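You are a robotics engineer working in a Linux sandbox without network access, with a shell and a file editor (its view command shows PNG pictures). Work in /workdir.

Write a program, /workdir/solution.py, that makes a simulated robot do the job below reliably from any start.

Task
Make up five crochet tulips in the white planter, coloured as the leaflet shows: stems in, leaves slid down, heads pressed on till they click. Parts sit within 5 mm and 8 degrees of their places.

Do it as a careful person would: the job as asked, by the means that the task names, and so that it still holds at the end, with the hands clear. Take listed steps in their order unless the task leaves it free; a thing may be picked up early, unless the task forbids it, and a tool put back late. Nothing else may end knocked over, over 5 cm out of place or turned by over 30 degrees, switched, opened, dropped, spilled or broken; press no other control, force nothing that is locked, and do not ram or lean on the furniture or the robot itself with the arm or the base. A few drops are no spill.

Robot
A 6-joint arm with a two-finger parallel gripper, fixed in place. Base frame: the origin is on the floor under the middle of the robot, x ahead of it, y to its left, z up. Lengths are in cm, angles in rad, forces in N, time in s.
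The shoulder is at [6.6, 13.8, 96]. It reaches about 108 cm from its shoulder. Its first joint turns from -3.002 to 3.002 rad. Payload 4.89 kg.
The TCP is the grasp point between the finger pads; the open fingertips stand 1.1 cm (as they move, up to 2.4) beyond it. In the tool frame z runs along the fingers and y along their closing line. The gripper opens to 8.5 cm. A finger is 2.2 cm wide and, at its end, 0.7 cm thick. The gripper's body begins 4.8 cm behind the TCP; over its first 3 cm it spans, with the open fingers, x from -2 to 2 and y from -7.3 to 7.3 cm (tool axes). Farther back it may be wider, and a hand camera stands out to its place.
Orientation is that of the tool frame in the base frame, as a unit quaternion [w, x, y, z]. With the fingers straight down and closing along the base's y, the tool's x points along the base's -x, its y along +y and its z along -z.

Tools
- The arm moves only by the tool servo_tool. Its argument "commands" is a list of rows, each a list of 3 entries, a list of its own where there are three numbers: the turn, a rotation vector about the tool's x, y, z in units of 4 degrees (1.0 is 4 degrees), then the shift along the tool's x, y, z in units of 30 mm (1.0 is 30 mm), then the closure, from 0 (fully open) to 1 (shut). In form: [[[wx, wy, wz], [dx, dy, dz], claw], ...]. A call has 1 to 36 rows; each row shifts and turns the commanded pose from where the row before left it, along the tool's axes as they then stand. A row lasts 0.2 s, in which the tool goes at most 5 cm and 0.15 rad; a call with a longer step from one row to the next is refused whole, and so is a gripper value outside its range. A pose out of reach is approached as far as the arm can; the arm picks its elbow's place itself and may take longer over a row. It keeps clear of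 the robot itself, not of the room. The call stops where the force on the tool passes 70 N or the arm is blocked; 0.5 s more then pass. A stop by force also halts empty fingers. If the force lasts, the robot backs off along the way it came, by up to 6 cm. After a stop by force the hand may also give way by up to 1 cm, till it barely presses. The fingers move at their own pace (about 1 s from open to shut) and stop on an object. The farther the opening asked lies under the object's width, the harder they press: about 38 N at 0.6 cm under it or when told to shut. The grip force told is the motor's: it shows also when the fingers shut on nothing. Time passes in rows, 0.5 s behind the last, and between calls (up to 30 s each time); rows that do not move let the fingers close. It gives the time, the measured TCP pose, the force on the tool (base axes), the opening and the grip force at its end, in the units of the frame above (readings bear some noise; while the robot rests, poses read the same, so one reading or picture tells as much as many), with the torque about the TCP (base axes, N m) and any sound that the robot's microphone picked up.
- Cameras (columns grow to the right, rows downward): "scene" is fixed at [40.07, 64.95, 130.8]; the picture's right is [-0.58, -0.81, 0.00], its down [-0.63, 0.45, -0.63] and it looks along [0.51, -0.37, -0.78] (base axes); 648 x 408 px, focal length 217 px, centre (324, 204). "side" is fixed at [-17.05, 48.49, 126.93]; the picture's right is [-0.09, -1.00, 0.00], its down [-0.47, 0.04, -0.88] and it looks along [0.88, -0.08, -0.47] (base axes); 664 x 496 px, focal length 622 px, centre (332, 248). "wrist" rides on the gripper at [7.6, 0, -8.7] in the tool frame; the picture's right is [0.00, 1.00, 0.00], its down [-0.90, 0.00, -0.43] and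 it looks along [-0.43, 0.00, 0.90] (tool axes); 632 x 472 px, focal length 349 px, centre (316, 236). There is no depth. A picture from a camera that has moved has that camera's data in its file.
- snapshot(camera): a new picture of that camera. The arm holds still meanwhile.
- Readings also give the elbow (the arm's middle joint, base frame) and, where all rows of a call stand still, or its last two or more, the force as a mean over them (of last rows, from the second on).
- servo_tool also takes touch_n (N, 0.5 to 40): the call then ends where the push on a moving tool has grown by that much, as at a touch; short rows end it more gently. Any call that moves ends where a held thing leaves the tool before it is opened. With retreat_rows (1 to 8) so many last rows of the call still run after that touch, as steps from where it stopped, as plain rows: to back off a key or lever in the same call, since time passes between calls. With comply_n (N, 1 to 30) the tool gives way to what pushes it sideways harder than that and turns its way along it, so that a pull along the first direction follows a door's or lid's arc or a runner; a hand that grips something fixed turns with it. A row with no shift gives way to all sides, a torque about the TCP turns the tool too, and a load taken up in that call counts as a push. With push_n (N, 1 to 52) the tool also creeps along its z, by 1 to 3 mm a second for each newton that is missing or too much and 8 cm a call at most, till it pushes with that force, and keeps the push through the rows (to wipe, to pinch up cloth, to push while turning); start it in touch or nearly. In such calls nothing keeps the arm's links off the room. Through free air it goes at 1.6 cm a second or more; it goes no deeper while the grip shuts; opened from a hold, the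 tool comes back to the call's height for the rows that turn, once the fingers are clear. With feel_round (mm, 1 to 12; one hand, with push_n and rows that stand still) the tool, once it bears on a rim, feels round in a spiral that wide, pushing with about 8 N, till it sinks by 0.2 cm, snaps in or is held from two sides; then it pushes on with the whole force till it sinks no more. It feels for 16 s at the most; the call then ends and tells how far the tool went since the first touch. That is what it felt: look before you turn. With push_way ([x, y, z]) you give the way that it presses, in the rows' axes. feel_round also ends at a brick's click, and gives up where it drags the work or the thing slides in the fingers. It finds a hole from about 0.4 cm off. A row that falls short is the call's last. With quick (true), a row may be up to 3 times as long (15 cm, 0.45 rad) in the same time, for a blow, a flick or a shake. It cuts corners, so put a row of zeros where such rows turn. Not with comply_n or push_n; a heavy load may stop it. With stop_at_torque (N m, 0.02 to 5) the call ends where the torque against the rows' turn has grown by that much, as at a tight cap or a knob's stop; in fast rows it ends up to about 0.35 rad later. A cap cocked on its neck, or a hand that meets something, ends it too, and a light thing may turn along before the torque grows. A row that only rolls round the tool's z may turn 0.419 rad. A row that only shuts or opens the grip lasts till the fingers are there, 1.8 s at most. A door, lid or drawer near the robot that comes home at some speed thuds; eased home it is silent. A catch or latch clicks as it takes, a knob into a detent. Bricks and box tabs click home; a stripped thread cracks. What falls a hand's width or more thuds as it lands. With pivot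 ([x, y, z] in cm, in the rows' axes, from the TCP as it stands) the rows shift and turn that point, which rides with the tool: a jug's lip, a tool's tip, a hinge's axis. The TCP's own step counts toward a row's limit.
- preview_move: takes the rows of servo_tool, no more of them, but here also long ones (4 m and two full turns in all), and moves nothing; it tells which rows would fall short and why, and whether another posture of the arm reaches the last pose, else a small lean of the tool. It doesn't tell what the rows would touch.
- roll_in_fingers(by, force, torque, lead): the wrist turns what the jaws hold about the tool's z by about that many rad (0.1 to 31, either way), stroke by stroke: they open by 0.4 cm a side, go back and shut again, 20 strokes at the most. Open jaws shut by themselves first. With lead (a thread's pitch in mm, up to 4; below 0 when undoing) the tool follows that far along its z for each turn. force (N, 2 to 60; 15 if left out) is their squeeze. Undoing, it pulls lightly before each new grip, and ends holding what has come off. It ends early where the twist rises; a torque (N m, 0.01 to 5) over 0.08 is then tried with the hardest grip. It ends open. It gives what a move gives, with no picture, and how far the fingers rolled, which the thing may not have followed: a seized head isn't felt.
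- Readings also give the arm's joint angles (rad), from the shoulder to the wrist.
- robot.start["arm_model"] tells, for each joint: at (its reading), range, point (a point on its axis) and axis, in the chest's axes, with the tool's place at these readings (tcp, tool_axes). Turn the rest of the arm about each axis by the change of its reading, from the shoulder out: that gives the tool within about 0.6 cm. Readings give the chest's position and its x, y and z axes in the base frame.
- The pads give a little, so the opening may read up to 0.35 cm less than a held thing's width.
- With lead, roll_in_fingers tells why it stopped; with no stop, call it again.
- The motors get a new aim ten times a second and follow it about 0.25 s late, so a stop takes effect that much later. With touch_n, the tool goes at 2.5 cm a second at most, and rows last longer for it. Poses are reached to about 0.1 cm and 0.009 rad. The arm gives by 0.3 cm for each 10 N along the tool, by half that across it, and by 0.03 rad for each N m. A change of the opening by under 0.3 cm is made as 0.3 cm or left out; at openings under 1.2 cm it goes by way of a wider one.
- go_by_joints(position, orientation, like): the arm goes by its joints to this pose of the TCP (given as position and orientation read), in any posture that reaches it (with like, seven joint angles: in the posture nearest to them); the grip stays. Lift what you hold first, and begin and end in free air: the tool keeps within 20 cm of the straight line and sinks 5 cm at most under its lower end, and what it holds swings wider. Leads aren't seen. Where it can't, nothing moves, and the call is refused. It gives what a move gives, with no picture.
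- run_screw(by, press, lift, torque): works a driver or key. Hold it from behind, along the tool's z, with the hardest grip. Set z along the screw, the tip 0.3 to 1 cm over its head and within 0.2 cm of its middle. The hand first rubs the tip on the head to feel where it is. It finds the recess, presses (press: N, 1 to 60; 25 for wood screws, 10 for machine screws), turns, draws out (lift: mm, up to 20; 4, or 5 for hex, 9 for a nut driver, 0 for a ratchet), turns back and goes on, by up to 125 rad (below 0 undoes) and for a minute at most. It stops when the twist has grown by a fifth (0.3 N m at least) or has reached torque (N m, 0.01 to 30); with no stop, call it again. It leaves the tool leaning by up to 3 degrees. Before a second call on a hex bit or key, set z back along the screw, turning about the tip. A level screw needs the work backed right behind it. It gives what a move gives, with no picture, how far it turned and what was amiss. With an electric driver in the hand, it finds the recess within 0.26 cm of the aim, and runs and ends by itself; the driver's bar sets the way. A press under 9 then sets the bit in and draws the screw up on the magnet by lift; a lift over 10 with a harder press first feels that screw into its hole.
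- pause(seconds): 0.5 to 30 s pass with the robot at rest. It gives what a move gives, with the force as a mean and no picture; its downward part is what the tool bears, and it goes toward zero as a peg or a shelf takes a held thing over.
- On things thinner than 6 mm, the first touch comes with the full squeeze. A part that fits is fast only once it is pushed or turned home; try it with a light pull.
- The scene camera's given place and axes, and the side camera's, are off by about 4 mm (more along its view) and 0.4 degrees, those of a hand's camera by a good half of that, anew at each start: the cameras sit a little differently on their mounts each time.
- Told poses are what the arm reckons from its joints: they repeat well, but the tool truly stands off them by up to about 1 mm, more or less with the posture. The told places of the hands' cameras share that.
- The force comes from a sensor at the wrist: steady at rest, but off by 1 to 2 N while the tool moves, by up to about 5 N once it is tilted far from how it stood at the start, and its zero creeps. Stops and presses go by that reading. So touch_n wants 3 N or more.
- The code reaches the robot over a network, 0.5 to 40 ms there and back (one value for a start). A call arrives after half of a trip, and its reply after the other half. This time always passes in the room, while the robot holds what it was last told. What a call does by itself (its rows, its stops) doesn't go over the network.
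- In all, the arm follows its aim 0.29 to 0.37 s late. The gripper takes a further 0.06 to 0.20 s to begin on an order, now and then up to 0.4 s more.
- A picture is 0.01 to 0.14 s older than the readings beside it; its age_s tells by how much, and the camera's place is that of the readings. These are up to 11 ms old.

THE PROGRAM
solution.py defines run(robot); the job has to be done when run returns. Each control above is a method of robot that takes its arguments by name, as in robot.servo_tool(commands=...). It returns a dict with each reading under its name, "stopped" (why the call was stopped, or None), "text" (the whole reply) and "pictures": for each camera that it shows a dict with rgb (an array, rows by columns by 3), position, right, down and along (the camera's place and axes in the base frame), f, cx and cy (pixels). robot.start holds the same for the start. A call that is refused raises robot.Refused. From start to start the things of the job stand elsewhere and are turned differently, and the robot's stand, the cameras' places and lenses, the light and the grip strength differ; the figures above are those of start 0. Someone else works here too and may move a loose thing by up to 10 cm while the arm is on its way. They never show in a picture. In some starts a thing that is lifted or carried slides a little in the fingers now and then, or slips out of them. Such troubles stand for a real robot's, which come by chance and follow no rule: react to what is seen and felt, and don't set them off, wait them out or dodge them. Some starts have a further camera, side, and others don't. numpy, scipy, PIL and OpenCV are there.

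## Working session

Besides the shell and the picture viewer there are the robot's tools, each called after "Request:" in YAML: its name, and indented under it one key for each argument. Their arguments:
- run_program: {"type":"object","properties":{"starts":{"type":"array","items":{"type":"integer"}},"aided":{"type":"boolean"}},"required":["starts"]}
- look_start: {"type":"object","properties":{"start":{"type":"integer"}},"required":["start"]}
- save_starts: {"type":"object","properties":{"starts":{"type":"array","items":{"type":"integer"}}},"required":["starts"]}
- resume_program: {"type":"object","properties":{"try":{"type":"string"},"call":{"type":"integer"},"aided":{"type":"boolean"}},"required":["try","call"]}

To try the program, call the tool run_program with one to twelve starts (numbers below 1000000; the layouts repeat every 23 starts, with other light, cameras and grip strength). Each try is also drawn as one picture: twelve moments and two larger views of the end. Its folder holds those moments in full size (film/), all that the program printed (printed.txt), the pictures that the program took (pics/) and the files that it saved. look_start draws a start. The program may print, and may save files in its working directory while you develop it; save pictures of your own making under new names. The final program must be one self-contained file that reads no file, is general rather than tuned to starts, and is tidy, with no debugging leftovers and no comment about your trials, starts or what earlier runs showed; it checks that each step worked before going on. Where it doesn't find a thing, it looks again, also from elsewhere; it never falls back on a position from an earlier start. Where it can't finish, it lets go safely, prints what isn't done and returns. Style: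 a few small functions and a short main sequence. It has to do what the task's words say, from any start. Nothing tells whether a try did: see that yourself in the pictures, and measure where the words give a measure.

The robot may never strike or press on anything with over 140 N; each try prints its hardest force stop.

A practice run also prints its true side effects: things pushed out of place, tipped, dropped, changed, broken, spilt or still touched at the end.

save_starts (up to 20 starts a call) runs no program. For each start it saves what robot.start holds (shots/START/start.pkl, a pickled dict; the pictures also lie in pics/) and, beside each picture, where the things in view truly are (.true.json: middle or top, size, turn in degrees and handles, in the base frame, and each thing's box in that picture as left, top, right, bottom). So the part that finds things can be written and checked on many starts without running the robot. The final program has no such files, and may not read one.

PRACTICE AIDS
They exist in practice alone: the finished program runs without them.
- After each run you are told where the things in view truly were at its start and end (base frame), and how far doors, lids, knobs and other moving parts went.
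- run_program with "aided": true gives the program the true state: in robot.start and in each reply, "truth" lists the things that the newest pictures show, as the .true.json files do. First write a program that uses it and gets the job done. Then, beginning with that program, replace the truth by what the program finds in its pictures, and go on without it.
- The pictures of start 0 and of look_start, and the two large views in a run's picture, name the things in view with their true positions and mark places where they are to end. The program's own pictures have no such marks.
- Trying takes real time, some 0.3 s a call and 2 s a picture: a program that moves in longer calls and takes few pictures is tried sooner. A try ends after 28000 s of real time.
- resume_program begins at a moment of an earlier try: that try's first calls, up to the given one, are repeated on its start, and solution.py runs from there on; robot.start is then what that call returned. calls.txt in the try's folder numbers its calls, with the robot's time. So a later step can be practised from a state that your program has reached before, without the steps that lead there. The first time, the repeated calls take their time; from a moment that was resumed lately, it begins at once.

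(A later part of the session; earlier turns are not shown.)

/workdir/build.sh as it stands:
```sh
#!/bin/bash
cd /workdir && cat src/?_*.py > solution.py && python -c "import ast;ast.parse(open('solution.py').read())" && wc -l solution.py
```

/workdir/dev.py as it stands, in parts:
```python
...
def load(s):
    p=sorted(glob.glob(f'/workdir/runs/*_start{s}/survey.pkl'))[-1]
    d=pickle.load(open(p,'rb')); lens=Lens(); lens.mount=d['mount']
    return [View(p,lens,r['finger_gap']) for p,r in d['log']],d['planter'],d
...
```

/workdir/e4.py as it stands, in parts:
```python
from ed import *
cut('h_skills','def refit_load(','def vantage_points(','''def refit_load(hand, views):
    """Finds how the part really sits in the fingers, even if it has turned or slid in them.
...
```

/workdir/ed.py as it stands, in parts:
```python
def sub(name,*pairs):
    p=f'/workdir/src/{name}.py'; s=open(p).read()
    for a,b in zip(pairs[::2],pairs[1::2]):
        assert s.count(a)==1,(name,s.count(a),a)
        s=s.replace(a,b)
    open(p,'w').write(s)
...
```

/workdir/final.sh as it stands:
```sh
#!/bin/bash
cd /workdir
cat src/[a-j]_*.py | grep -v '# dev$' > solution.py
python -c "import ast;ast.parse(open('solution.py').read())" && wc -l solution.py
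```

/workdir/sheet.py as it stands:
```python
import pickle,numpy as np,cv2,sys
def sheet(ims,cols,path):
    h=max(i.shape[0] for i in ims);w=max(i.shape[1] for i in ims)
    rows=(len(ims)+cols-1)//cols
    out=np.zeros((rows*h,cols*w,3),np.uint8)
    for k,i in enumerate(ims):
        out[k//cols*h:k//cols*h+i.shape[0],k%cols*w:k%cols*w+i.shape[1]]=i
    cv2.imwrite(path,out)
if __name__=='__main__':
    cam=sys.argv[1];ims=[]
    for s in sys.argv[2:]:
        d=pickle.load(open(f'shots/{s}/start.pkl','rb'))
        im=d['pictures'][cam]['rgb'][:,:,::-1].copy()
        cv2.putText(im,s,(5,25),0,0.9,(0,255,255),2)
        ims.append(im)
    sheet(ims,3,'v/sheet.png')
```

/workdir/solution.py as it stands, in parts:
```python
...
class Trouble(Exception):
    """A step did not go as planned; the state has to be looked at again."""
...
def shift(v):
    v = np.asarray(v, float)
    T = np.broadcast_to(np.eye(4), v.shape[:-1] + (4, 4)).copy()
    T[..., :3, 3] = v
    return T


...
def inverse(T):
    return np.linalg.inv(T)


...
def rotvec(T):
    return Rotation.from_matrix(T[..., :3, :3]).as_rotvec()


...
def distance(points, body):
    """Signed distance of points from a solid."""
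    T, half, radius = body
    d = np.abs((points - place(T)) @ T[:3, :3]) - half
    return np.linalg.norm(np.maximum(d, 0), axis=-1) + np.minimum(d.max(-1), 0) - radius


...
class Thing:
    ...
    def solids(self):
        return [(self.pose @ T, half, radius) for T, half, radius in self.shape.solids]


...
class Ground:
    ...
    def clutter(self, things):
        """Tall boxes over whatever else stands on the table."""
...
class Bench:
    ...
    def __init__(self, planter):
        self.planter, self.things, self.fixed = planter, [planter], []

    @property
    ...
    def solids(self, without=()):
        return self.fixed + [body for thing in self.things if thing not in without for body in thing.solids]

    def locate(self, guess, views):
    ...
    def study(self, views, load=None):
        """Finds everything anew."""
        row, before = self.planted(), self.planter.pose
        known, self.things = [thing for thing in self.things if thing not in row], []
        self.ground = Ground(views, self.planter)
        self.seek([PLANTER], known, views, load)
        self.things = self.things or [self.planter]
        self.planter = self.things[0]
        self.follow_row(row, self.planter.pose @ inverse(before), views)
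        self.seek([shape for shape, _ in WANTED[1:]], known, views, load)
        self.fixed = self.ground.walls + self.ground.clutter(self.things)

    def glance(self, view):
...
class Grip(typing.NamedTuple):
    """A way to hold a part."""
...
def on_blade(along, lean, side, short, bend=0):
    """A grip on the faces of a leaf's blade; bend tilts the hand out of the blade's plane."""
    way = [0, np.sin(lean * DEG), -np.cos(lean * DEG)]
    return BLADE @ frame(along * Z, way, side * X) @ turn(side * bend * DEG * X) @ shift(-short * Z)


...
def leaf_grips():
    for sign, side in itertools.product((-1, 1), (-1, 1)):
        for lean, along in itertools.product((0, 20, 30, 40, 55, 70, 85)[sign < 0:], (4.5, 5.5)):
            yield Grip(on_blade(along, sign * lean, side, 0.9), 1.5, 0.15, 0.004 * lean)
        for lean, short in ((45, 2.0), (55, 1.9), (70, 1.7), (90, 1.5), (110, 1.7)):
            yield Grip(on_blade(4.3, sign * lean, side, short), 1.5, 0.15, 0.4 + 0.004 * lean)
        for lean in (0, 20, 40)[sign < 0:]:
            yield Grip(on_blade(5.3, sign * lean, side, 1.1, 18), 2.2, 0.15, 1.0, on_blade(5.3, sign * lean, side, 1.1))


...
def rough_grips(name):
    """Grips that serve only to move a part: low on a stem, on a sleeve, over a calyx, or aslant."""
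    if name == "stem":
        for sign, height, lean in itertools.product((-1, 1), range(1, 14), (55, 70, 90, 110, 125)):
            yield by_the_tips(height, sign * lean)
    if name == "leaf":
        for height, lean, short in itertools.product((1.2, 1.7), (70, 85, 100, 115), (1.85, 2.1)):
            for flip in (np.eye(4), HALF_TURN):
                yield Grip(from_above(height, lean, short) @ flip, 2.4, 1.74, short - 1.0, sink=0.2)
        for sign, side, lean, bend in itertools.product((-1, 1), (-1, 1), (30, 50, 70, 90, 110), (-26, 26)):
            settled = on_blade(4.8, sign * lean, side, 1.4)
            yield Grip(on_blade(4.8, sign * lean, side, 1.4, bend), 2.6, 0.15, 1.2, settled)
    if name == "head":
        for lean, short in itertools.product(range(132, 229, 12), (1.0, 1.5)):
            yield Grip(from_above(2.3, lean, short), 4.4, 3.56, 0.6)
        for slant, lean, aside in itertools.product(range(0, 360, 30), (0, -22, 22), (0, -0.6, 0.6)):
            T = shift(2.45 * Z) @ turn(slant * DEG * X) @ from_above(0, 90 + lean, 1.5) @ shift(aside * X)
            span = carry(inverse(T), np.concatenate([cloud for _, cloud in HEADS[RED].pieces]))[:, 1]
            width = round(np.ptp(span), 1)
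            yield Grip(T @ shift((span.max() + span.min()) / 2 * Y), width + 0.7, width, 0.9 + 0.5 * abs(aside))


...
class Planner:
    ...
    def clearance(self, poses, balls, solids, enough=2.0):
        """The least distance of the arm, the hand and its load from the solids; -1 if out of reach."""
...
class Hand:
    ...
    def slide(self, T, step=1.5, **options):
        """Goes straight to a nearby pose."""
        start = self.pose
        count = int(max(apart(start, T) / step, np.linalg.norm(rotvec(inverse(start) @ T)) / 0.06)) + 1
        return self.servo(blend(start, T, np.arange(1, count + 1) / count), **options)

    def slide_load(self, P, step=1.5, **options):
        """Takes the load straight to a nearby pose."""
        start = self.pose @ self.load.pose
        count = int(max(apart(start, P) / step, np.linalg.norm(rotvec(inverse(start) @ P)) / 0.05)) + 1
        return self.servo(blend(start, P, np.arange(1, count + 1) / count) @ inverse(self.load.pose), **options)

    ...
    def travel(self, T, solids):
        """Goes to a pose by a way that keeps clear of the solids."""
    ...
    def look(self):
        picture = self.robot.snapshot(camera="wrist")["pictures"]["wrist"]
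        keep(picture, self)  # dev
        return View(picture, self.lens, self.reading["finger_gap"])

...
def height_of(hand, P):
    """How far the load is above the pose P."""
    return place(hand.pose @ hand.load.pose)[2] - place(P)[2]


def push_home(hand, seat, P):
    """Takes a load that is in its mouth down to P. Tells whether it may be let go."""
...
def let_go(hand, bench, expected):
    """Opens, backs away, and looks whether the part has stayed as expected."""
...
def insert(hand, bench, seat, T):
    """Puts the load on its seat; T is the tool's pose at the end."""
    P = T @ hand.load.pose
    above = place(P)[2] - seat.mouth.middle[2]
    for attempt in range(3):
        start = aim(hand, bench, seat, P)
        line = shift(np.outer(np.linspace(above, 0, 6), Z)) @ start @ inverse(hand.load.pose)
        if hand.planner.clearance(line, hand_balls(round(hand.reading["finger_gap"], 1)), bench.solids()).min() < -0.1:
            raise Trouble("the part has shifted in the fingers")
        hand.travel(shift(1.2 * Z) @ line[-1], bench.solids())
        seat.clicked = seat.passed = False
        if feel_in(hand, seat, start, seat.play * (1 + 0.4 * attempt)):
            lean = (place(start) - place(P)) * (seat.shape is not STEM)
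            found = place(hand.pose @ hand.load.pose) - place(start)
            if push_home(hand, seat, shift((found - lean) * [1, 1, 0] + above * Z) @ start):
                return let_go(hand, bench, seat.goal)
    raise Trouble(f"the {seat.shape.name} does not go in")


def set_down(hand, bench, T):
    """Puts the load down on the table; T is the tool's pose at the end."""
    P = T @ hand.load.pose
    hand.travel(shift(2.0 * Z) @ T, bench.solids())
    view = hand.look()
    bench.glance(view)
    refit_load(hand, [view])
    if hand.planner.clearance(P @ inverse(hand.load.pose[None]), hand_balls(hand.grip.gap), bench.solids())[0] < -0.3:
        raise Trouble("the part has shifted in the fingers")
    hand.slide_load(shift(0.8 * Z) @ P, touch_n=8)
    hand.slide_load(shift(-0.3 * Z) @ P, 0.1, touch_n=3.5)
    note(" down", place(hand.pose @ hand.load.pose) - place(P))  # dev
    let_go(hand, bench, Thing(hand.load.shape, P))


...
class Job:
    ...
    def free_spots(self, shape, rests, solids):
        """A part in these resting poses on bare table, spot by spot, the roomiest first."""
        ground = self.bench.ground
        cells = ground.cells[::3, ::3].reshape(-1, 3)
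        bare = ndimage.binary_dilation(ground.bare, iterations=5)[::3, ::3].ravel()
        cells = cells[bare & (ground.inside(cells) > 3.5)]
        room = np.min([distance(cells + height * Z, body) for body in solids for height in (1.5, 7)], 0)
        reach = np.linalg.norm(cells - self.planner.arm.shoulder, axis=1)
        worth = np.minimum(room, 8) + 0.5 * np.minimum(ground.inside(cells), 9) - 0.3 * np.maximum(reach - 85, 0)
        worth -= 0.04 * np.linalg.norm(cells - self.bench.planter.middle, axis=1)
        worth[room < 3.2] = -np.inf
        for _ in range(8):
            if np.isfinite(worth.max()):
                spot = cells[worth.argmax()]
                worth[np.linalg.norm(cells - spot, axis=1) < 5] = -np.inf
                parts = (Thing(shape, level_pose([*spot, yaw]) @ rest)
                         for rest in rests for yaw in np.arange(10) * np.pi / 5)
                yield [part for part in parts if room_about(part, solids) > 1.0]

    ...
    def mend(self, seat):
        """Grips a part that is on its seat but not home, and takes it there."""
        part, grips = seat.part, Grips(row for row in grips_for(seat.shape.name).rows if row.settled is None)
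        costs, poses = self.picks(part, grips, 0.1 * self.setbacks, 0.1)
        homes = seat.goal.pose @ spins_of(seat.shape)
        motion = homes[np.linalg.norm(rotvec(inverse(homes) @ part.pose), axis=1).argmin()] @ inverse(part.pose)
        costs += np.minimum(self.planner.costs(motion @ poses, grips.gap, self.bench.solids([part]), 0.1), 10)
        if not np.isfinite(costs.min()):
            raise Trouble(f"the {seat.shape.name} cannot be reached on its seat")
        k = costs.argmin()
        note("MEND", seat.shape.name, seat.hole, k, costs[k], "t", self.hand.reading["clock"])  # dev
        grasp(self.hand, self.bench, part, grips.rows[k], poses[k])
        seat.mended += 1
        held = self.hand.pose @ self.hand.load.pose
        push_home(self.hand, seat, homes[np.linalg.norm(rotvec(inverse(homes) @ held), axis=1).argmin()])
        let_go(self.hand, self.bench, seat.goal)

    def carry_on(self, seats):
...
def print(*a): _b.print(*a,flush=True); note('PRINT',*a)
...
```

```bash
cd /workdir && cat src/c_view.py src/d_parts.py; cat sim.py drop_hook.py ev.sh ed.py
```

```text
# ---------------------------------------------------------------- pictures

OTHER, TABLE, GREEN, PINK, RED, YELLOW, WOOD, SOIL, PALE, HIDDEN = range(10)
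PITCH, SOIL_TOP = 5.2, 5.3
SOIL_CHROMA = np.array([0.39, -0.28])
HOLES = np.outer(np.arange(-2, 3), PITCH * X) + SOIL_TOP * Z


class Lens:
    """What is learnt about a camera: how it sits on its mount, and its colour cast."""

    def __init__(self):
        self.mount = np.eye(4)
        self.cast = np.zeros(2)


def chroma(rgb):
    """Logarithms of red and of blue over green."""
    smooth = np.log(cv2.GaussianBlur(rgb.astype(np.float32), (0, 0), 0.7) + 3)
    return smooth[..., ::2] - smooth[..., 1:2]


def colour_labels(rgb, cast):
    r, b = np.moveaxis(chroma(rgb) - cast, -1, 0)
    warm = (r > 0.08) & (b < -0.13)
    rules = ((GREEN, (r < -0.33) & (b < -0.2) & (r + b < -0.72)),
             (PINK, (r > 0.5) & (b > 0.3 * r)), (RED, (r > 0.95) & (b > -0.15)),
             (YELLOW, (r > -0.2) & (b < -0.45 - 0.9 * np.maximum(r, -r))),
             (SOIL, warm & (r > 0.25) & (r > -0.95 * b)), (WOOD, (r > -0.05) & (b < -0.22)),
             (TABLE, (r < -0.12) & (r > -0.55) & (b > -0.3 * r) & (b < 0.5)),
             (PALE, (np.abs(r) < 0.25) & (np.abs(b) < 0.3)))
    labels = np.select([rule for _, rule in rules], [label for label, _ in rules], OTHER).astype(np.uint8)
    yellow = (labels == YELLOW).astype(np.uint8)
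    labels[yellow > cv2.morphologyEx(yellow, cv2.MORPH_OPEN, np.ones((5, 5)))] = OTHER
    return labels


def pixels(image, uv):
    """Bilinear samples of an image."""
    flat = uv.reshape(-1, 1, 2).astype(np.float32)
    parts = [cv2.remap(image, flat[k:k + 30000], None, cv2.INTER_LINEAR, borderMode=cv2.BORDER_REPLICATE)
             for k in range(0, len(flat), 30000)]
    return np.concatenate(parts).reshape(uv.shape[:-1] + image.shape[2:])


class View:
    """One picture, with its camera and, for the hand camera, the hand that is in it."""

    def __init__(self, picture, lens, gap=None):
        self.rgb, self.lens, self.f = np.asarray(picture["rgb"]), lens, picture["f"]
        self.centre = np.array([picture["cx"], picture["cy"]]) - 0.5
        self.told = frame(np.asarray(picture["position"], float), picture["along"], picture["down"])
        self.tool = self.told @ inverse(CAMERA)
        self.hand = [] if gap is None else [(self.tool @ T, h, r) for T, h, r in hand_solids(gap)[:10]]
        self.relabel()

    @property
    def camera(self):
        return self.told @ self.lens.mount

    def relabel(self):
        self.labels = colour_labels(self.rgb, self.lens.cast)
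        covered = cv2.dilate(self.mask([corners(*body) for body in self.hand]), np.ones((9, 9))) > 0
        self.labels[covered & ~np.isin(self.labels, (GREEN, PINK, RED, YELLOW))] = HIDDEN

    def without(self, parts):
        """The same picture with all that these parts cover taken as hidden."""
        view, clouds = copy.copy(self), [carry(part.pose, cloud) for part in parts for _, cloud in part.shape.pieces]
        view.labels = np.where(cv2.dilate(self.mask(clouds), None) > 0, HIDDEN, self.labels).astype(np.uint8)
        return view

    def from_tool(self):
        """The same picture with the tool's frame as the world."""
        view = copy.copy(self)
        view.told = CAMERA
        return view

    def project(self, points):
        camera = self.camera
        local = (points - place(camera)) @ camera[:3, :3]
        return local[..., :2] / np.maximum(local[..., 2:], 0.5) * self.f + self.centre

    def rays(self, uv):
        local = np.concatenate([(uv - self.centre) / self.f, np.ones_like(uv[..., :1])], -1)
        return unit(local) @ self.camera[:3, :3].T

    def on_level(self, uv, height):
        """Where the rays through these pixels meet a level plane."""
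        eye, rays = place(self.camera), self.rays(uv)
        return eye + rays * (height - eye[2]) / np.minimum(rays[..., 2:], -1e-3)

    def label_at(self, uv):
        column, row = np.moveaxis(np.rint(np.clip(uv, -9, 9999)).astype(int), -1, 0)
        rows, columns = self.labels.shape
        inside = (column >= 0) & (column < columns) & (row >= 0) & (row < rows)
        return np.where(inside, self.labels[row * inside, column * inside], HIDDEN)

    def label_of(self, points):
        return self.label_at(self.project(points))

    def mask(self, clouds):
        """The pixels that these convex point clouds cover."""
        image = np.zeros(self.rgb.shape[:2], np.uint8)
        for cloud in clouds:
            uv = np.clip(self.project(cloud), -3000, 3000)
            cv2.fillConvexPoly(image, cv2.convexHull(np.rint(uv * 8).astype(np.int32)), 1, shift=3)
        return image


def find_rings(view):
    """Pixel centres of the white rings round the holes in the brown soil."""
    rgb = view.rgb.astype(np.float32)
    blue = cv2.GaussianBlur(rgb[..., 2], (0, 0), 0.6)
    relief = cv2.morphologyEx(blue, cv2.MORPH_TOPHAT, np.ones((13, 13)))
    bright = (relief > 0.45 * cv2.dilate(relief, np.ones((7, 7)))) & (relief > 12)
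    contours, nesting = cv2.findContours(bright.astype(np.uint8), cv2.RETR_CCOMP, cv2.CHAIN_APPROX_NONE)
    found = []
    for k, contour in enumerate(contours):
        if nesting[0, k, 2] < 0 or nesting[0, k, 3] >= 0 or not 16 < len(contour) < 160:
            continue
        _, size, _ = cv2.fitEllipse(contour)
        if abs(cv2.contourArea(contour) / (np.pi * size[0] * size[1] / 4) - 1) > 0.1 or min(size) < 0.35 * max(size):
            continue
        disc = cv2.drawContours(np.zeros(blue.shape, np.uint8), [contour], 0, 1, -1)
        wide = cv2.dilate(disc, np.ones((5, 5)))
        soil = np.median(rgb[cv2.dilate(wide, np.ones((5, 5))) > wide], 0)
        white = np.percentile(blue[disc > 0], 85)
        if soil[0] > 1.15 * soil[1] and soil[0] > 1.35 * soil[2] and white > 1.5 * soil[2]:
            weight = np.maximum(np.clip((blue - soil[2]) / (white - soil[2]), 0, 1) * wide, cv2.erode(disc, None))
            found.append(ndimage.center_of_mass(weight)[::-1])
    return np.reshape(found, (-1, 2))


def level_pose(x):
    """The upright pose for a place and a turn about the vertical."""
    return shift(x[:3]) @ turn(x[3] * Z)


def planter_from_rings(view):
    """The planter's pose from a picture that shows all five of its holes, or None."""
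    rings = find_rings(view)
    for ends in itertools.combinations(rings, 2):
        a, b = view.on_level(np.array(ends), place(view.camera)[2] - 1)
        scale = 4 * PITCH / np.linalg.norm(b - a)
        middle = place(view.camera) + scale * ((a + b) / 2 - place(view.camera))
        pose = level_pose(np.append(middle - SOIL_TOP * Z, np.arctan2(*(b - a)[1::-1])))
        misses = np.linalg.norm(view.project(carry(pose, HOLES))[:, None] - rings, axis=-1).min(1)
        if misses.max() < 2 and 10 < scale < 70:
            return pose if axis(pose, 1) @ middle > 0 else pose @ turn(np.pi * Z)
    return None


def calibrate(views, planter):
    """Fits the camera's mount and the planter's pose to the holes as seen from several sides."""
    lens, sightings = views[0].lens, []
    for view in views:
        for ring in find_rings(view):
            misses = np.linalg.norm(view.project(carry(planter, HOLES)) - ring, axis=-1)
            if misses.min() < 16:
                sightings.append((view, misses.argmin(), ring))

    def errors(x):
        lens.mount = shift(x[4:7]) @ turn(x[7:])
        holes = carry(planter @ level_pose(x), HOLES)
        return np.concatenate([(view.project(holes[k]) - ring) / 0.4 for view, k, ring in sightings]
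                              + [x[4:7] / 0.2, x[7:] / 0.004])

    best = least_squares(errors, np.zeros(10), loss="soft_l1", f_scale=2.0).x
    errors(best)
    return planter @ level_pose(best)


def balance_colours(views, planter):
    """Takes the camera's colour cast from the planter's soil."""
    soil = carry(planter, grid(np.linspace(-12, 12, 25), [-1.8, 1.8], [SOIL_TOP]).reshape(-1, 3))
    samples = [pixels(chroma(view.rgb), view.project(soil))[view.label_of(soil) != HIDDEN] for view in views]
    views[0].lens.cast = np.median(np.concatenate(samples), 0) - SOIL_CHROMA
    for view in views:
        view.relabel()


# ---------------------------------------------------------------- the things and their outlines

STEM_LENGTH, STEM_DEPTH, SOCKET_DEPTH, BLOCK_FLOOR = 14.2, 3.7, 1.2, 0.4
BLADE = shift([0.85, 0, 1.29]) @ turn(21.1 * DEG * Y)
BLADE_EDGE = [[0, 0.22], [0.75, 0.67], [1.88, 1.03], [3.23, 1.17], [4.65, 1.04], [6.0, 0.69], [6.9, 0.35], [7.5, 0.03]]
CALYX = [[0, 0.66], [0.33, 1.13], [0.72, 1.36], [1.1, 1.52]]
PETALS = [[1.1, 1.5], [1.67, 1.69], [2.31, 1.77], [3.0, 1.76], [3.68, 1.6], [4.32, 1.33], [4.89, 0.97]]
HALF_TURN = turn(np.pi * Z)


def lathe(profile):
    """Points on a round body, from pairs of height and radius."""
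    return np.concatenate([circle(r, 24) + z * Z for z, r in profile])


def block_solid(half):
    return solid(shift(half[2] * Z), half)


def rod(low, high, radius, x=0.0):
    return solid(shift([x, 0, (low + high) / 2]), [0, 0, (high - low) / 2 - radius], radius)


class Shape:
    """A kind of thing: convex pieces of one colour each, and solids for keeping clear of it.

    Above the height ragged its outline differs from side to side and is not used.
    """

    def __init__(self, name, pieces, solids, middle, probes, ragged=np.inf):
        self.name, self.pieces, self.solids, self.middle = name, pieces, solids, middle * Z
        self.colour, self.ragged = pieces[0][0], ragged
        self.probes = [(label, np.reshape(points, (-1, 3)) - self.middle) for label, points in probes]


def stem_shape():
    pieces = [(GREEN, lathe([[0, 0.39], [13.0, 0.39]])), (PALE, lathe([[13.0, 0.265], [14.05, 0.265], [14.2, 0.15]]))]
    return Shape("stem", pieces, [rod(0, STEM_LENGTH, 0.4)], 8.0, [(GREEN, np.outer(np.linspace(3.5, 12.5, 9), Z))])


def leaf_shape():
    blade = np.array([[0.175 * x * w, y * w, z] for z, w in BLADE_EDGE for x, y in ((1, 0), (-1, 0), (0, 1), (0, -1))])
    inner = np.array([[0, y, z] for z, w in ((1.5, 0.4), (3.3, 0.8), (5.0, 0.6), (6.6, 0)) for y in (-w, w)])
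    sides = (BLADE, HALF_TURN @ BLADE)
    pieces = [(GREEN, lathe([[0.1, 0.87], [2.7, 0.87]]))] + [(GREEN, carry(side, blade)) for side in sides]
    solids = [solid(shift(1.4 * Z), [0.2, 0.2, 0.8], 0.6)]
    solids += [solid(side @ shift(z * Z), [0, y, length], 0.25)
               for side in sides for z, y, length in ((3.3, 0.85, 2.0), (4.2, 0.2, 3.15))]
    tube = [[0, y, z] for y in (-0.5, 0.5) for z in (0.4, 1.4, 2.4)]
    probes = np.concatenate([tube] + [carry(side, inner) for side in sides])
    return Shape("leaf", pieces, solids, 1.4, [(GREEN, probes)])


def head_shape(colour):
    solids = [solid(shift(z * Z), [0, 0, 0], radius) for z, radius in ((1.3, 1.4), (2.4, 1.8), (3.6, 1.5))]
    probes = [(colour, np.outer([1.8, 2.6, 3.4, 4.2, 4.6], Z)), (GREEN, np.outer([0.3, 0.6], Z))]
    return Shape("head", [(colour, lathe(PETALS)), (GREEN, lathe(CALYX))], solids, 2.4, probes, 4.6)


def box_shape(name, colour, half, face, extras=()):
    """A box that stands on the table; face is the part of it that has the colour."""
    top = face[:, 2].max()
    probes = grid(*(np.linspace(0.5 - size, size - 0.5, n) for size, n in zip(face.max(0), (7, 2))), [top - 0.2])
    return Shape(name, [(colour, face)], [block_solid(half), *extras], top - 0.2, [(colour, probes)])


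def wood_shape(name, half, extras=()):
    return box_shape(name, WOOD, half, corners(*block_solid(half)), extras)


STEM, LEAF = stem_shape(), leaf_shape()
HEADS = {colour: head_shape(colour) for colour in (PINK, YELLOW, RED)}
BLOCK = wood_shape("block", [7.5, 4.5, 1.5])
RACK = wood_shape("rack", [12.7, 2.48, 0.7], [rod(1.0, 2.9, 0.35, x) for x in HOLES[:, 0]])
PLANTER = box_shape("planter", SOIL, [13.7, 3.7, 2.75], grid([-13.1, 13.1], [-3.1, 3.1], [5.5]).reshape(-1, 3))
RING = Shape("ring", [(PALE, lathe([[0, 0.69]]))], [], 0, [])
TIP = Shape("tip", [(GREEN, lathe([[9.5, 0.39], [13.0, 0.39]])), STEM.pieces[1]], [], STEM_LENGTH, [])
STANDING = (PLANTER, BLOCK, RACK)


class Thing:
    """A shape in a pose."""

    def __init__(self, shape, pose):
        self.shape, self.pose = shape, pose

    @property
    def middle(self):
        return carry(self.pose, self.shape.middle[None])[0]

    @property
    def solids(self):
        return [(self.pose @ T, half, radius) for T, half, radius in self.shape.solids]


def outline(view, thing):
    """Points on a thing's outline in a view, their outward directions and the colour within."""
    hulls = []
    for label, cloud in thing.shape.pieces:
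        cloud = carry(thing.pose, cloud)
        uv = view.project(cloud)
        order = cv2.convexHull(uv.astype(np.float32), returnPoints=False)[:, 0]
        order = np.append(order, order[0])
        outward = unit(np.diff(uv[order], axis=0))[:, ::-1] * [1, -1]
        hulls.append((label, cloud[order], uv[order], outward, np.linalg.norm(cloud.mean(0) - place(view.camera))))
    found = []
    for label, rim, uv, outward, depth in hulls:
        run = np.append(0, np.cumsum(np.linalg.norm(np.diff(uv, axis=0), axis=1)))
        count = int(np.clip(run[-1] / 5, 8, 70))
        side, part = np.divmod(np.interp((np.arange(count) + 0.5) / count * run[-1], run, np.arange(len(run))), 1)
        side = np.minimum(side.astype(int), len(outward) - 1)
        points = rim[side] + part[:, None] * (rim[side + 1] - rim[side])
        seen = (points - place(thing.pose)) @ axis(thing.pose) < thing.shape.ragged
        for other, _, other_uv, other_outward, other_depth in hulls:
            if other_uv is not uv and (other == label or other_depth < depth):
                seen &= np.sum((view.project(points)[:, None] - other_uv[:-1]) * other_outward, -1).max(1) > 1.5
        found.append((points[seen], outward[side[seen]], np.full(seen.sum(), label)))
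    return [np.concatenate(column) for column in zip(*found)]


def edge_offsets(view, uv, outward, colours, reach):
    """How far outward from each pixel its colour ends; not a number where no edge is near."""
    steps = np.arange(-reach, reach + 4.0)
    labels = view.label_at(uv[:, None] + steps[:, None] * outward[:, None])
    inside = labels == colours[:, None]
    outside = ~inside & (labels != HIDDEN)
    ends = inside[:, :-3] & outside[:, 1:-2] & outside[:, 2:-1] & outside[:, 3:]
    offsets = steps[np.where(ends, np.abs(steps[:-3] + 0.5), np.inf).argmin(1)] + 0.5
    for _ in range(2):
        across = offsets[:, None] + np.linspace(-2, 2, 9)
        profile = pixels(view.rgb, uv[:, None] + across[..., None] * outward[:, None]).astype(float)
        contrast = profile[:, :1] - profile[:, -1:]
        share = np.sum((profile - profile[:, -1:]) * contrast, -1) / (np.sum(contrast ** 2, -1) + 1)
        offsets = offsets - 2.25 + 0.5 * np.clip(share, 0, 1).sum(1)
    return np.where(ends.any(1), offsets, np.nan)


def compare(view, thing, screens, reach):
    """For each outline point in sight: how far the picture's edge is from it, and how it follows the pose."""
    points, outward, colours = outline(view, thing)
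    eye, uv = place(view.camera), view.project(points)
    depth = (points - eye) @ axis(view.camera)
    seen = (view.label_at(uv + 3 * outward) != HIDDEN) & (depth > 3)
    for body in screens if seen.any() else ():
        seen &= ~blocks_sight(eye, points + 0.2 * unit(eye - points), body)
    if not seen.any():
        return np.zeros(0), np.zeros((0, 6))
    points, outward, uv = points[seen], outward[seen], uv[seen]
    pull = np.column_stack([view.f * outward, -np.sum(outward * (uv - view.centre), 1)]) @ view.camera[:3, :3].T
    pull /= depth[seen, None]
    slopes = np.hstack([pull, np.cross(points - thing.middle, pull)])
    return edge_offsets(view, uv, outward, colours[seen], reach), slopes


def support(thing, views, screens=(), slack=1.5):
    """The share of a thing's visible outline that lies on edges in the pictures, and how much is visible."""
    offsets = np.concatenate([compare(view, thing, screens, int(slack) + 2)[0] for view in views])
    return np.sum(np.abs(offsets) < slack) / (len(offsets) + 3), len(offsets)


def fit(thing, views, screens=(), doubt=(2, 2, 2, 0.5, 0.5, 0.5), reach=12):
    """The thing moved so that its outline follows the pictures; doubt bounds its shift and turn."""
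    moved, trust = Thing(thing.shape, thing.pose), np.diag(1 / np.square(doubt))
    for _ in range(16):
        error = np.append(moved.middle - thing.middle, rotvec(moved.pose @ inverse(thing.pose)))
        normal, push = trust.copy(), -trust @ error
        for view in views:
            offsets, slopes = compare(view, moved, screens, reach)
            found = np.isfinite(offsets)
            offsets, slopes = offsets[found], slopes[found]
            weights = 40 / (found.sum() + 20) / (1 + (3 * offsets / reach) ** 2)
            normal += slopes.T @ (weights[:, None] * slopes)
            push += slopes.T @ (weights * offsets)
        step = np.linalg.solve(normal, push)
        moved.pose = shift(moved.middle + step[:3]) @ turn(step[3:]) @ shift(-moved.middle) @ moved.pose
        change = np.linalg.norm(step * [1, 1, 1, 3, 3, 3])
        if reach == 3 and change < 0.015:
            break
        reach = max(3, reach * 2 // 3) if change < 0.3 else reach
    return moved
from dev import *
import dev
SH={'block':BLOCK,'rack':RACK,'planter':PLANTER,'stem':STEM,'leaf':LEAF}
def getbench(s):
    T,fixed,g=pickle.load(open(f'v/bench{s}.pkl','rb'))
    th=[Thing(SH.get(n) or HEADS[c],P) for n,c,P in T]; b=Bench(th[0]); b.things=th; b.fixed=fixed; b.ground=Ground.__new__(Ground); b.ground.__dict__=g
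    return b
class FR:
    Refused=KeyError
    def __init__(s,st): s.start=st
    def servo_tool(s,commands,**k):
        T=s.h.pose
        for w,d,c in commands:
            assert np.linalg.norm(w)*4*DEG<0.15 and np.linalg.norm(d)*3<5,(w,d)
            T=T@shift(np.array(d)*3)@turn(np.array(w)*4*DEG)
        r=dict(s.h.reading); r.update(position=place(T),orientation=np.roll(Rotation.from_matrix(T[:3,:3]).as_quat(),1),stopped=None,finger_gap=max(s.h.gap,s.h.grip.width if s.h.load else 0),clock=r['clock']+.2*len(commands)+.5)
        return r
def fgrasp(hand,bench,part,grip,T):
    hand.gap=grip.gap; hand.travel(T@shift(-STANDOFF*Z),bench.solids()); hand.slide(T); hand.gap=0
    bench.things.remove(part); hand.load=Thing(part.shape,inverse(grip.pose if grip.settled is None else grip.settled)); hand.grip=grip
def frelease(hand,bench,T,th):
    hand.slide(T); hand.load=None; hand.gap=hand.grip.gap; hand.slide(T@shift(-STANDOFF*Z)); bench.things.append(th)
def finsert(hand,bench,seat,T):
    P=T@hand.load.pose; S=shift(seat.mouth.middle-place(P))@P
    for V in vantage_points(hand,bench,seat.mouth,S): hand.travel(V,bench.solids())
    hand.travel(shift(1.2*Z)@S@inverse(hand.load.pose),bench.solids()); OUT[-1]+=f"^{place(P)[2]-place(seat.goal.pose)[2]:.0f}"*bool(place(P)[2]-place(seat.goal.pose)[2]>1)
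    frelease(hand,bench,T,seat.goal); seat.clicked=True
def fdown(hand,bench,T):
    hand.travel(shift(2*Z)@T,bench.solids()); frelease(hand,bench,T,Thing(hand.load.shape,T@hand.load.pose))
def fnote(*a):
    if a[0]=='PLACE':
        G=grips_for(a[1]).pose[a[4]]; B=inverse(BLADE)@G
        ang=np.degrees(np.arctan2(B[1,2],-B[2,2])) if a[1]=='leaf' else np.degrees(np.arctan2(G[2,0],-G[2,2]))
        OUT.append(f"{a[1][0]}{a[2]}"+(f"({ang:.0f}|{a[5][0]:.1f},{a[5][1]:.1f})" if a[5][0]+a[5][1]>1.5 else ""))
    elif a[0]=='SHIFT': OUT.append(f"SHIFT-{a[1]}({a[5]}{a[7][0] if a[7]!='plain' else ''}{a[7][1] if a[7]!='plain' else ''}{a[8] or ''})")
dev.grasp,dev.insert,dev.set_down,dev.note=fgrasp,finsert,fdown,fnote
_tr=Hand.travel
def tr(self,T,solids): self.goal=T; _tr(self,T,solids)
Hand.travel=tr
if __name__=='__main__':
  for s in map(int,sys.argv[1:]):
    OUT=[]; t=time.time(); st=pickle.load(open(f'shots/{s}/start.pkl','rb')); r=FR(st); h=r.h=Hand(r); b=getbench(s); h.planner.level=b.level; j=Job(h,b)
    try:
        for n in range(40):
            if all(x.done for x in j.seats): break
            j.step()
    except Trouble as e:
        OUT.append('!!! '+str(e)); import traceback; OUT.append(str([f.name for f in traceback.extract_tb(e.__traceback__)][1:]))
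        pickle.dump(([(t.shape.name,t.shape.colour,t.pose) for t in b.things],h.pose,h.gap,h.load and h.load.pose,getattr(h,'goal',None)),open(f'v/fail{s}.pkl','wb'))
        for p in j.loose(j.open_seats()[0].shape) if 'no grip' in str(e) else ():
            G=grips_for(p.shape.name); L=inverse(b.planter.pose)@p.pose
            OUT.append(f"\n    at {place(L)} up {axis(L)} x {axis(L,0)} reach {np.linalg.norm((p.middle-h.planner.arm.shoulder)[:2]):.0f} free {np.isfinite(h.planner.rate(G,p,[],2.5)[0]).sum()} fixed {np.isfinite(h.planner.rate(G,p,b.fixed,2.5)[0]).sum()} all {np.isfinite(h.planner.rate(G,p,b.solids([p]),2.5)[0]).sum()} of {len(G.rows)}")
        if 'way' in str(e): OUT.append(f"\n    from {place(inverse(b.planter.pose)@h.pose)} {h.planner.arm.joints(h.pose)} to {place(inverse(b.planter.pose)@h.goal)} {h.planner.arm.joints(h.goal)} tight {h.planner.clearance(np.array([h.pose,h.goal]),h.balls,b.solids())}")
    print(s,f'[{time.time()-t:.0f}s]',' '.join(OUT),flush=True)

_PLAN={'stem':[2],'leaf':[2],'head':[2]}; _SEEN=collections.Counter(); _take=Job.take; _servo=Hand.servo; _ARM=[None]; _RNG=[]
def _take2(self,part,grip,T):
    _take(self,part,grip,T); _SEEN[part.shape.name]+=1
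    if not _RNG:
        _RNG.append(np.random.default_rng(int(abs(part.middle[0])*1000)))
        for k in _PLAN: _PLAN[k]=[int(_RNG[0].integers(2,6))]
    if _SEEN[part.shape.name] in _PLAN[part.shape.name]: _ARM[0]=int(_RNG[0].integers(0,36))
def _servo2(self,poses,**o):
    if _ARM[0] is not None and self.load:
        k=0 if o else _ARM[0]
        if k>=len(poses): _ARM[0]-=len(poses)
        else:
            _ARM[0]=None
            if k: _servo(self,poses[:k],**o)
            note('DROP',self.load.shape.name,place(self.pose@self.load.pose))
            self.robot.servo_tool(commands=[[[0,0,0],[0,0,0],1-(self.reading['finger_gap']+1.0)/8.5]])
            poses=poses[k:]
    return _servo(self,poses,**o)
Job.take=_take2; Hand.servo=_servo2; PATIENCE=4
#!/bin/bash
# key events of a run's starts
for d in /workdir/runs/$1_start*; do echo "== $(basename $d)"; grep -E "SHIFT|PRINT|MEND|inway|slid|DROP|END|PLACE" $d/notes.txt | awk '/^PLACE/{printf "%s%s ",substr($2,1,1),$3; next}{print ""; printf "  %s ", substr($0,1,110)}END{print ""}' | sed 's/PRINT Looking again://'; done
def sub(name,*pairs):
    p=f'/workdir/src/{name}.py'; s=open(p).read()
    for a,b in zip(pairs[::2],pairs[1::2]):
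        assert s.count(a)==1,(name,s.count(a),a)
        s=s.replace(a,b)
    open(p,'w').write(s)
def cut(name,start,end,new):
    p=f'/workdir/src/{name}.py'; s=open(p).read()
    assert s.count(start)==1,(name,s.count(start),start)
    i=s.index(start); j=s.index(end,i+1) if end else len(s)
    open(p,'w').write(s[:i]+new+s[j:])
```

```bash
cd /workdir && cp -r src src_bak4 && python - <<'E'
from ed import *
sub('h_skills','''    P = T @ hand.load.pose
    hand.travel(shift(2.0 * Z) @ T, bench.solids())
    view = hand.look()
''','''    P, line = T @ hand.load.pose, shift(np.outer(np.arange(2, 8), Z)) @ T
    clear = np.cumprod(hand.planner.clearance(line[1:], hand.balls, bench.solids()) > 0.2)
    hand.travel(line[clear.sum()], bench.solids())
    view = hand.look()
''','''    hand.slide_load(shift(0.8 * Z) @ P, touch_n=8)
''','''    if not hand.slide_load(shift(0.8 * Z) @ P, 0.5, touch_n=6) and height_of(hand, P) > 1.6:
        hand.planner.balked.append(T)
        raise Trouble("something is in the way of putting the part down")
''')
sub('i_job','''        room = np.min([distance(cells + height * Z, body) for body in solids for height in (1.5, 7)], 0)
''','''        shunned = solids + [(T, half, radius + 5) for T, half, radius in self.bench.clutter]
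        room = np.min([distance(cells + height * Z, body) for body in shunned for height in (1.5, 7)], 0)
''','''        seat.mended += 1
        held = self.hand.pose @ self.hand.load.pose
        push_home(self.hand, seat, homes[np.linalg.norm(rotvec(inverse(homes) @ held), axis=1).argmin()])
        let_go(self.hand, self.bench, seat.goal)
''','''        seat.mended, self.rounds_held = seat.mended + 1, 0
        held = self.hand.pose @ self.hand.load.pose
        home = homes[np.linalg.norm(rotvec(inverse(homes) @ held), axis=1).argmin()]
        if height_of(self.hand, home) > seat.depth - seat.caught:
            self.hand.slide(shift((seat.caught + 1.5) * Z) @ self.hand.pose, 0.4)
        elif push_home(self.hand, seat, home):
            let_go(self.hand, self.bench, seat.goal)
''','''        """Grips a part that is on its seat but not home, and takes it there."""
''','''        """Grips a part that is on its seat but not home and takes it there, or off again if it has not caught."""
''')
sub('e_find','''        self.planter, self.things, self.fixed = planter, [planter], []
''','''        self.planter, self.things, self.walls, self.clutter = planter, [planter], [], []
''','''        return self.fixed + [body for thing in self.things if thing not in without for body in thing.solids]
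''','''        things = [thing for thing in self.things if thing not in without]
        return self.walls + self.clutter + [body for thing in things for body in thing.solids]
''','''        self.fixed = self.ground.walls + self.ground.clutter(self.things)
''','''        self.walls, self.clutter = self.ground.walls, self.ground.clutter(self.things)
''')
sub('f_plan','''            yield Grip(on_blade(5.3, sign * lean, side, 1.1, 18), 2.2, 0.15, 1.0, on_blade(5.3, sign * lean, side, 1.1))
''','''            settled = on_blade(5.3, sign * lean, side, 1.1)
            yield Grip(on_blade(5.3, sign * lean, side, 1.1, 18), 2.2, 0.15, 1.0, settled, 0.6)
''','''1.4, bend), 2.6, 0.15, 1.2, settled)''','''1.4, bend), 2.6, 0.15, 1.2, settled, 0.6)''')
E
grep -n "fixed" src/*.py *.py | grep -v "^solution\|^final_v\|^src_bak" | cut -c1-140 | head -30
sed -i 's/b.things=th; b.fixed=fixed;/b.things=th; b.fixed=fixed; b.walls=fixed[:2]; b.clutter=fixed[2:];/' sim.py
./final.sh; awk 'length>120{print FILENAME": "FNR}' solution.py; python -m pyflakes solution.py 2>&1 | head; grep -n "collections\|note(\|dump(\|keep(" solution.py
```

```text
src/g_hand.py:117:    """The planter's pose: the fixed camera tells where the green parts are, the hand camera looks there."""
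clean_dev.py:743:        self.planter, self.things, self.fixed = planter, [planter], []
clean_dev.py:757:        return self.fixed + [body for thing in self.things if thing not in without for body in thing.solids]
clean_dev.py:827:        self.fixed = self.ground.walls + self.ground.clutter(self.things)
clean_dev.py:1133:    """The planter's pose: the fixed camera tells where the green parts are, the hand camera looks there."""
dev.py:37:    for body,col in [(b,(0,0,200)) for b in bench.fixed]+[(b,tuple(int(c) for c in PAL[t.shape.colour][::-1])) for t in bench.thin
dev.py:39:        if body is bench.fixed[0]: P=P[P[:,2]>-1]
hook.py:13:    bench.fixed=[(np.array(T),np.array(h),r) for T,h,r in {[(T.tolist(),h.tolist(),r) for T,h,r in walls]}]
sim.py:5:    T,fixed,g=pickle.load(open(f'v/bench{s}.pkl','rb'))
sim.py:6:    th=[Thing(SH.get(n) or HEADS[c],P) for n,c,P in T]; b=Bench(th[0]); b.things=th; b.fixed=fixed; b.ground=Ground.__new__(Ground)
sim.py:52:            OUT.append(f"\n    at {place(L)} up {axis(L)} x {axis(L,0)} reach {np.linalg.norm((p.middle-h.planner.arm.shoulder)[:2
sim2.py:5:    T,fixed,g=pickle.load(open(f'v/bench{s}.pkl','rb'))
sim2.py:6:    th=[Thing(SH.get(n) or HEADS[c],P) for n,c,P in T]; b=Bench(th[0]); b.things=th; b.fixed=fixed; b.ground=Ground.__new__(Ground
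sim2.py:54:            OUT.append(f"\n    at {place(L)} up {axis(L)} x {axis(L,0)} reach {np.linalg.norm((p.middle-h.planner.arm.shoulder)[:
t23.py:5:    th=R.things(j); b=Bench(th[0]); b.things=th; V=R.views(j); b.ground=Ground(V,b.planter); b.fixed=b.ground.walls+b.ground.clutte
t23.py:9:    print([ (np.round(place(x[0])).tolist(),np.round(x[1],1).tolist()) for x in b.fixed[2:]])
t25.py:10:    th=R.things(j); b=Bench(th[0]); b.things=th; V=R.views(j); b.ground=g=Ground(V,b.planter); b.fixed=g.walls+g.clutter(th)
t3.py:8:    pickle.dump(([(t.shape.name,t.shape.colour,t.pose) for t in b.things],b.fixed,b.ground.__dict__),open(f'v/bench{s}.pkl','wb'))
t8.py:16:    print(f"at {place(L)} up {axis(L)} mid {p.middle} free {np.isfinite(P.rate(G,p,[],2.5)[0]).sum()} fixed {np.isfinite(P.rate(G,p
t9.py:7:for sol in ([],b.fixed,b.solids([p])):
why.py:12:    sets={'none':[],'walls':b.fixed[:2],'clutter':b.fixed,'planter':b.fixed+b.planter.solids,'row':b.fixed+b.planter.solids+S(seat
1896 solution.py
python3.13: No module named pyflakes
```

```bash
cd /workdir && sed -i 's/bench.fixed\b/(bench.walls+bench.clutter)/g' dev.py && sed -i 's/    bench.fixed=\(.*\)$/    _F=\1; bench.walls,bench.clutter=_F[:2],_F[2:]/' hook.py && cat > lint.py <<'E'
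import ast,builtins,symtable,sys,re
src=open('solution.py').read(); t=symtable.symtable(src,'s','exec')
top={s.get_name() for s in t.get_symbols() if s.is_assigned() or s.is_imported() or s.is_namespace()}
used=set()
def walk(x):
    for s in x.get_symbols():
        if s.is_referenced() and (s.is_global() or x is t):
            used.add(s.get_name())
            if s.get_name() not in top and not hasattr(builtins,s.get_name()): print('undefined',s.get_name(),x.get_name())
        if x is not t and x.get_type()=='function' and s.is_local() and not s.is_referenced() and s.get_name() not in('_','self','.0') and not any(s.get_name() in [q.get_name() for q in c.get_symbols()] for c in x.get_children()): print('unused local',s.get_name(),x.get_name())
    for c in x.get_children(): walk(c)
walk(t); print('unused top',top-used)
tree=ast.parse(src)
for n in ast.walk(tree):
    if isinstance(n,ast.FunctionDef):
        if len(re.findall(r'\b'+n.name+r'\b',src))<2: print('unused def',n.name)
        if n.end_lineno-n.lineno>26: print('long',n.name,n.end_lineno-n.lineno)
E
python lint.py; export OMP_NUM_THREADS=1 OPENBLAS_NUM_THREADS=1; (python sim.py 0 2 4 6 8 10 > /tmp/a.txt 2>&1 &  python sim.py 1 3 5 7 9 11 >/tmp/b.txt 2>&1; wait; cat /tmp/a.txt /tmp/b.txt)
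```

```text
unused local s balls
unused local holes errors
unused local soil balance_colours
unused local blade leaf_shape
unused local inner leaf_shape
unused local thing support
unused local screens support
unused local parts __init__
unused local patches clutter
unused local shape of
unused local shape screens
unused local without solids
unused local load missing
unused local leans holds
unused local home exits
unused local planner rate
unused local grips rate
unused local solids rate
unused local views likely_holds
unused local foot find_mouth
unused local shapes loose
unused local seated loose
unused local steps solids_later
unused local brush picks
unused local soil clear_row
unused local inward back_off
unused top {'run', 'head_shape', '_'}
unused def __getitem__
long way 32
0 [31s] SHIFT-head(2.23ro) s4 s3 s2 s1 s0 l4 l3 l2 l1 l0(0|0.7,1.5)^2 h2 h3(-60|1.0,0.5) h1(-75|1.0,0.8) h4 h0
2 [24s] SHIFT-leaf(1.89) s4 s3 s2 s1 s0 l4 l3 l2 l1 l0(-20|0.7,1.0) h2 h3(45|1.1,0.7) h1(-75|1.1,0.6) h4(45|1.2,0.7) h0
4 [32s] SHIFT-head(2.08) s4 s3 s2 s1 s0 l4 l3 l2 l1 l0 h2 h3 h1 h0(-75|0.8,0.7) SHIFT-head(2.22) h4
6 [23s] SHIFT-head(1.9ro) s4 s3 s2 s1 s0 l4 l3 l2(0|0.3,1.5)^2 l1(-20|0.8,1.2) l0(45|1.5,1.1) h2 h3 h1 h4(-60|1.2,0.9) h0(-75|1.8,0.5)
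8 [22s] s4 s3 s2 s1 s0 l4 l3 l2 l1 l0 h2 h3(-60|0.7,1.0) h1 h4 h0
10 [22s] s4 s3 s2 s1 s0 l4 l3 l2 l1(20|0.7,1.0) l0(45|1.2,1.2) h2 h3(-60|1.0,0.6) SHIFT-head(2.47) h1 h4(-60|0.9,0.9) h0(-75|1.0,0.5)
1 [28s] SHIFT-head(1.32) SHIFT-leaf(1.22) s4 s3 s2 s1 s0 SHIFT-leaf(7.31pi) l4 l3 l2 l1 l0(20|0.8,1.0) h2 h3 h1 h4(-60|0.8,2.0) h0(-75|1.1,0.6)
3 [23s] s4 s3 s2 s1 s0 l4 l3 l2 l1 l0(-40|1.1,1.2) h2 h3 SHIFT-head(1.97) h1 h4(-60|0.6,1.1) SHIFT-head(2.58) h0
5 [17s] s4 s3 s2 s1 s0 l4(30|0.5,1.1) l3 l2 l1(-20|0.7,1.5) l0(0|1.5,1.7)^5 h2 h3(45|1.6,1.3) h1(-75|1.9,0.6) h4(45|1.2,1.4) h0
7 [22s] SHIFT-head(2.01) SHIFT-head(1.98) SHIFT-head(1.58) s4 s3 s2 s1 s0 l4 l3 l2 l1 l0(20|0.5,1.0) h2 h3 h1 h4 h0
9 [22s] s4 s3 s2 s1 s0 l4 l3 l2 l1 l0(40|0.6,1.3) h2(-45|2.0,0.4) h3 h1(60|1.7,0.6) h0 SHIFT-head(2.97) h4(-30|1.2,0.4)
11 [26s] SHIFT-head(2.49ro) s4 s3 s2 s1 s0 l4 l3 l2 l1 l0(0|0.4,1.5)^2 h2 h3 SHIFT-head(3.06) h1 h4 h0
```

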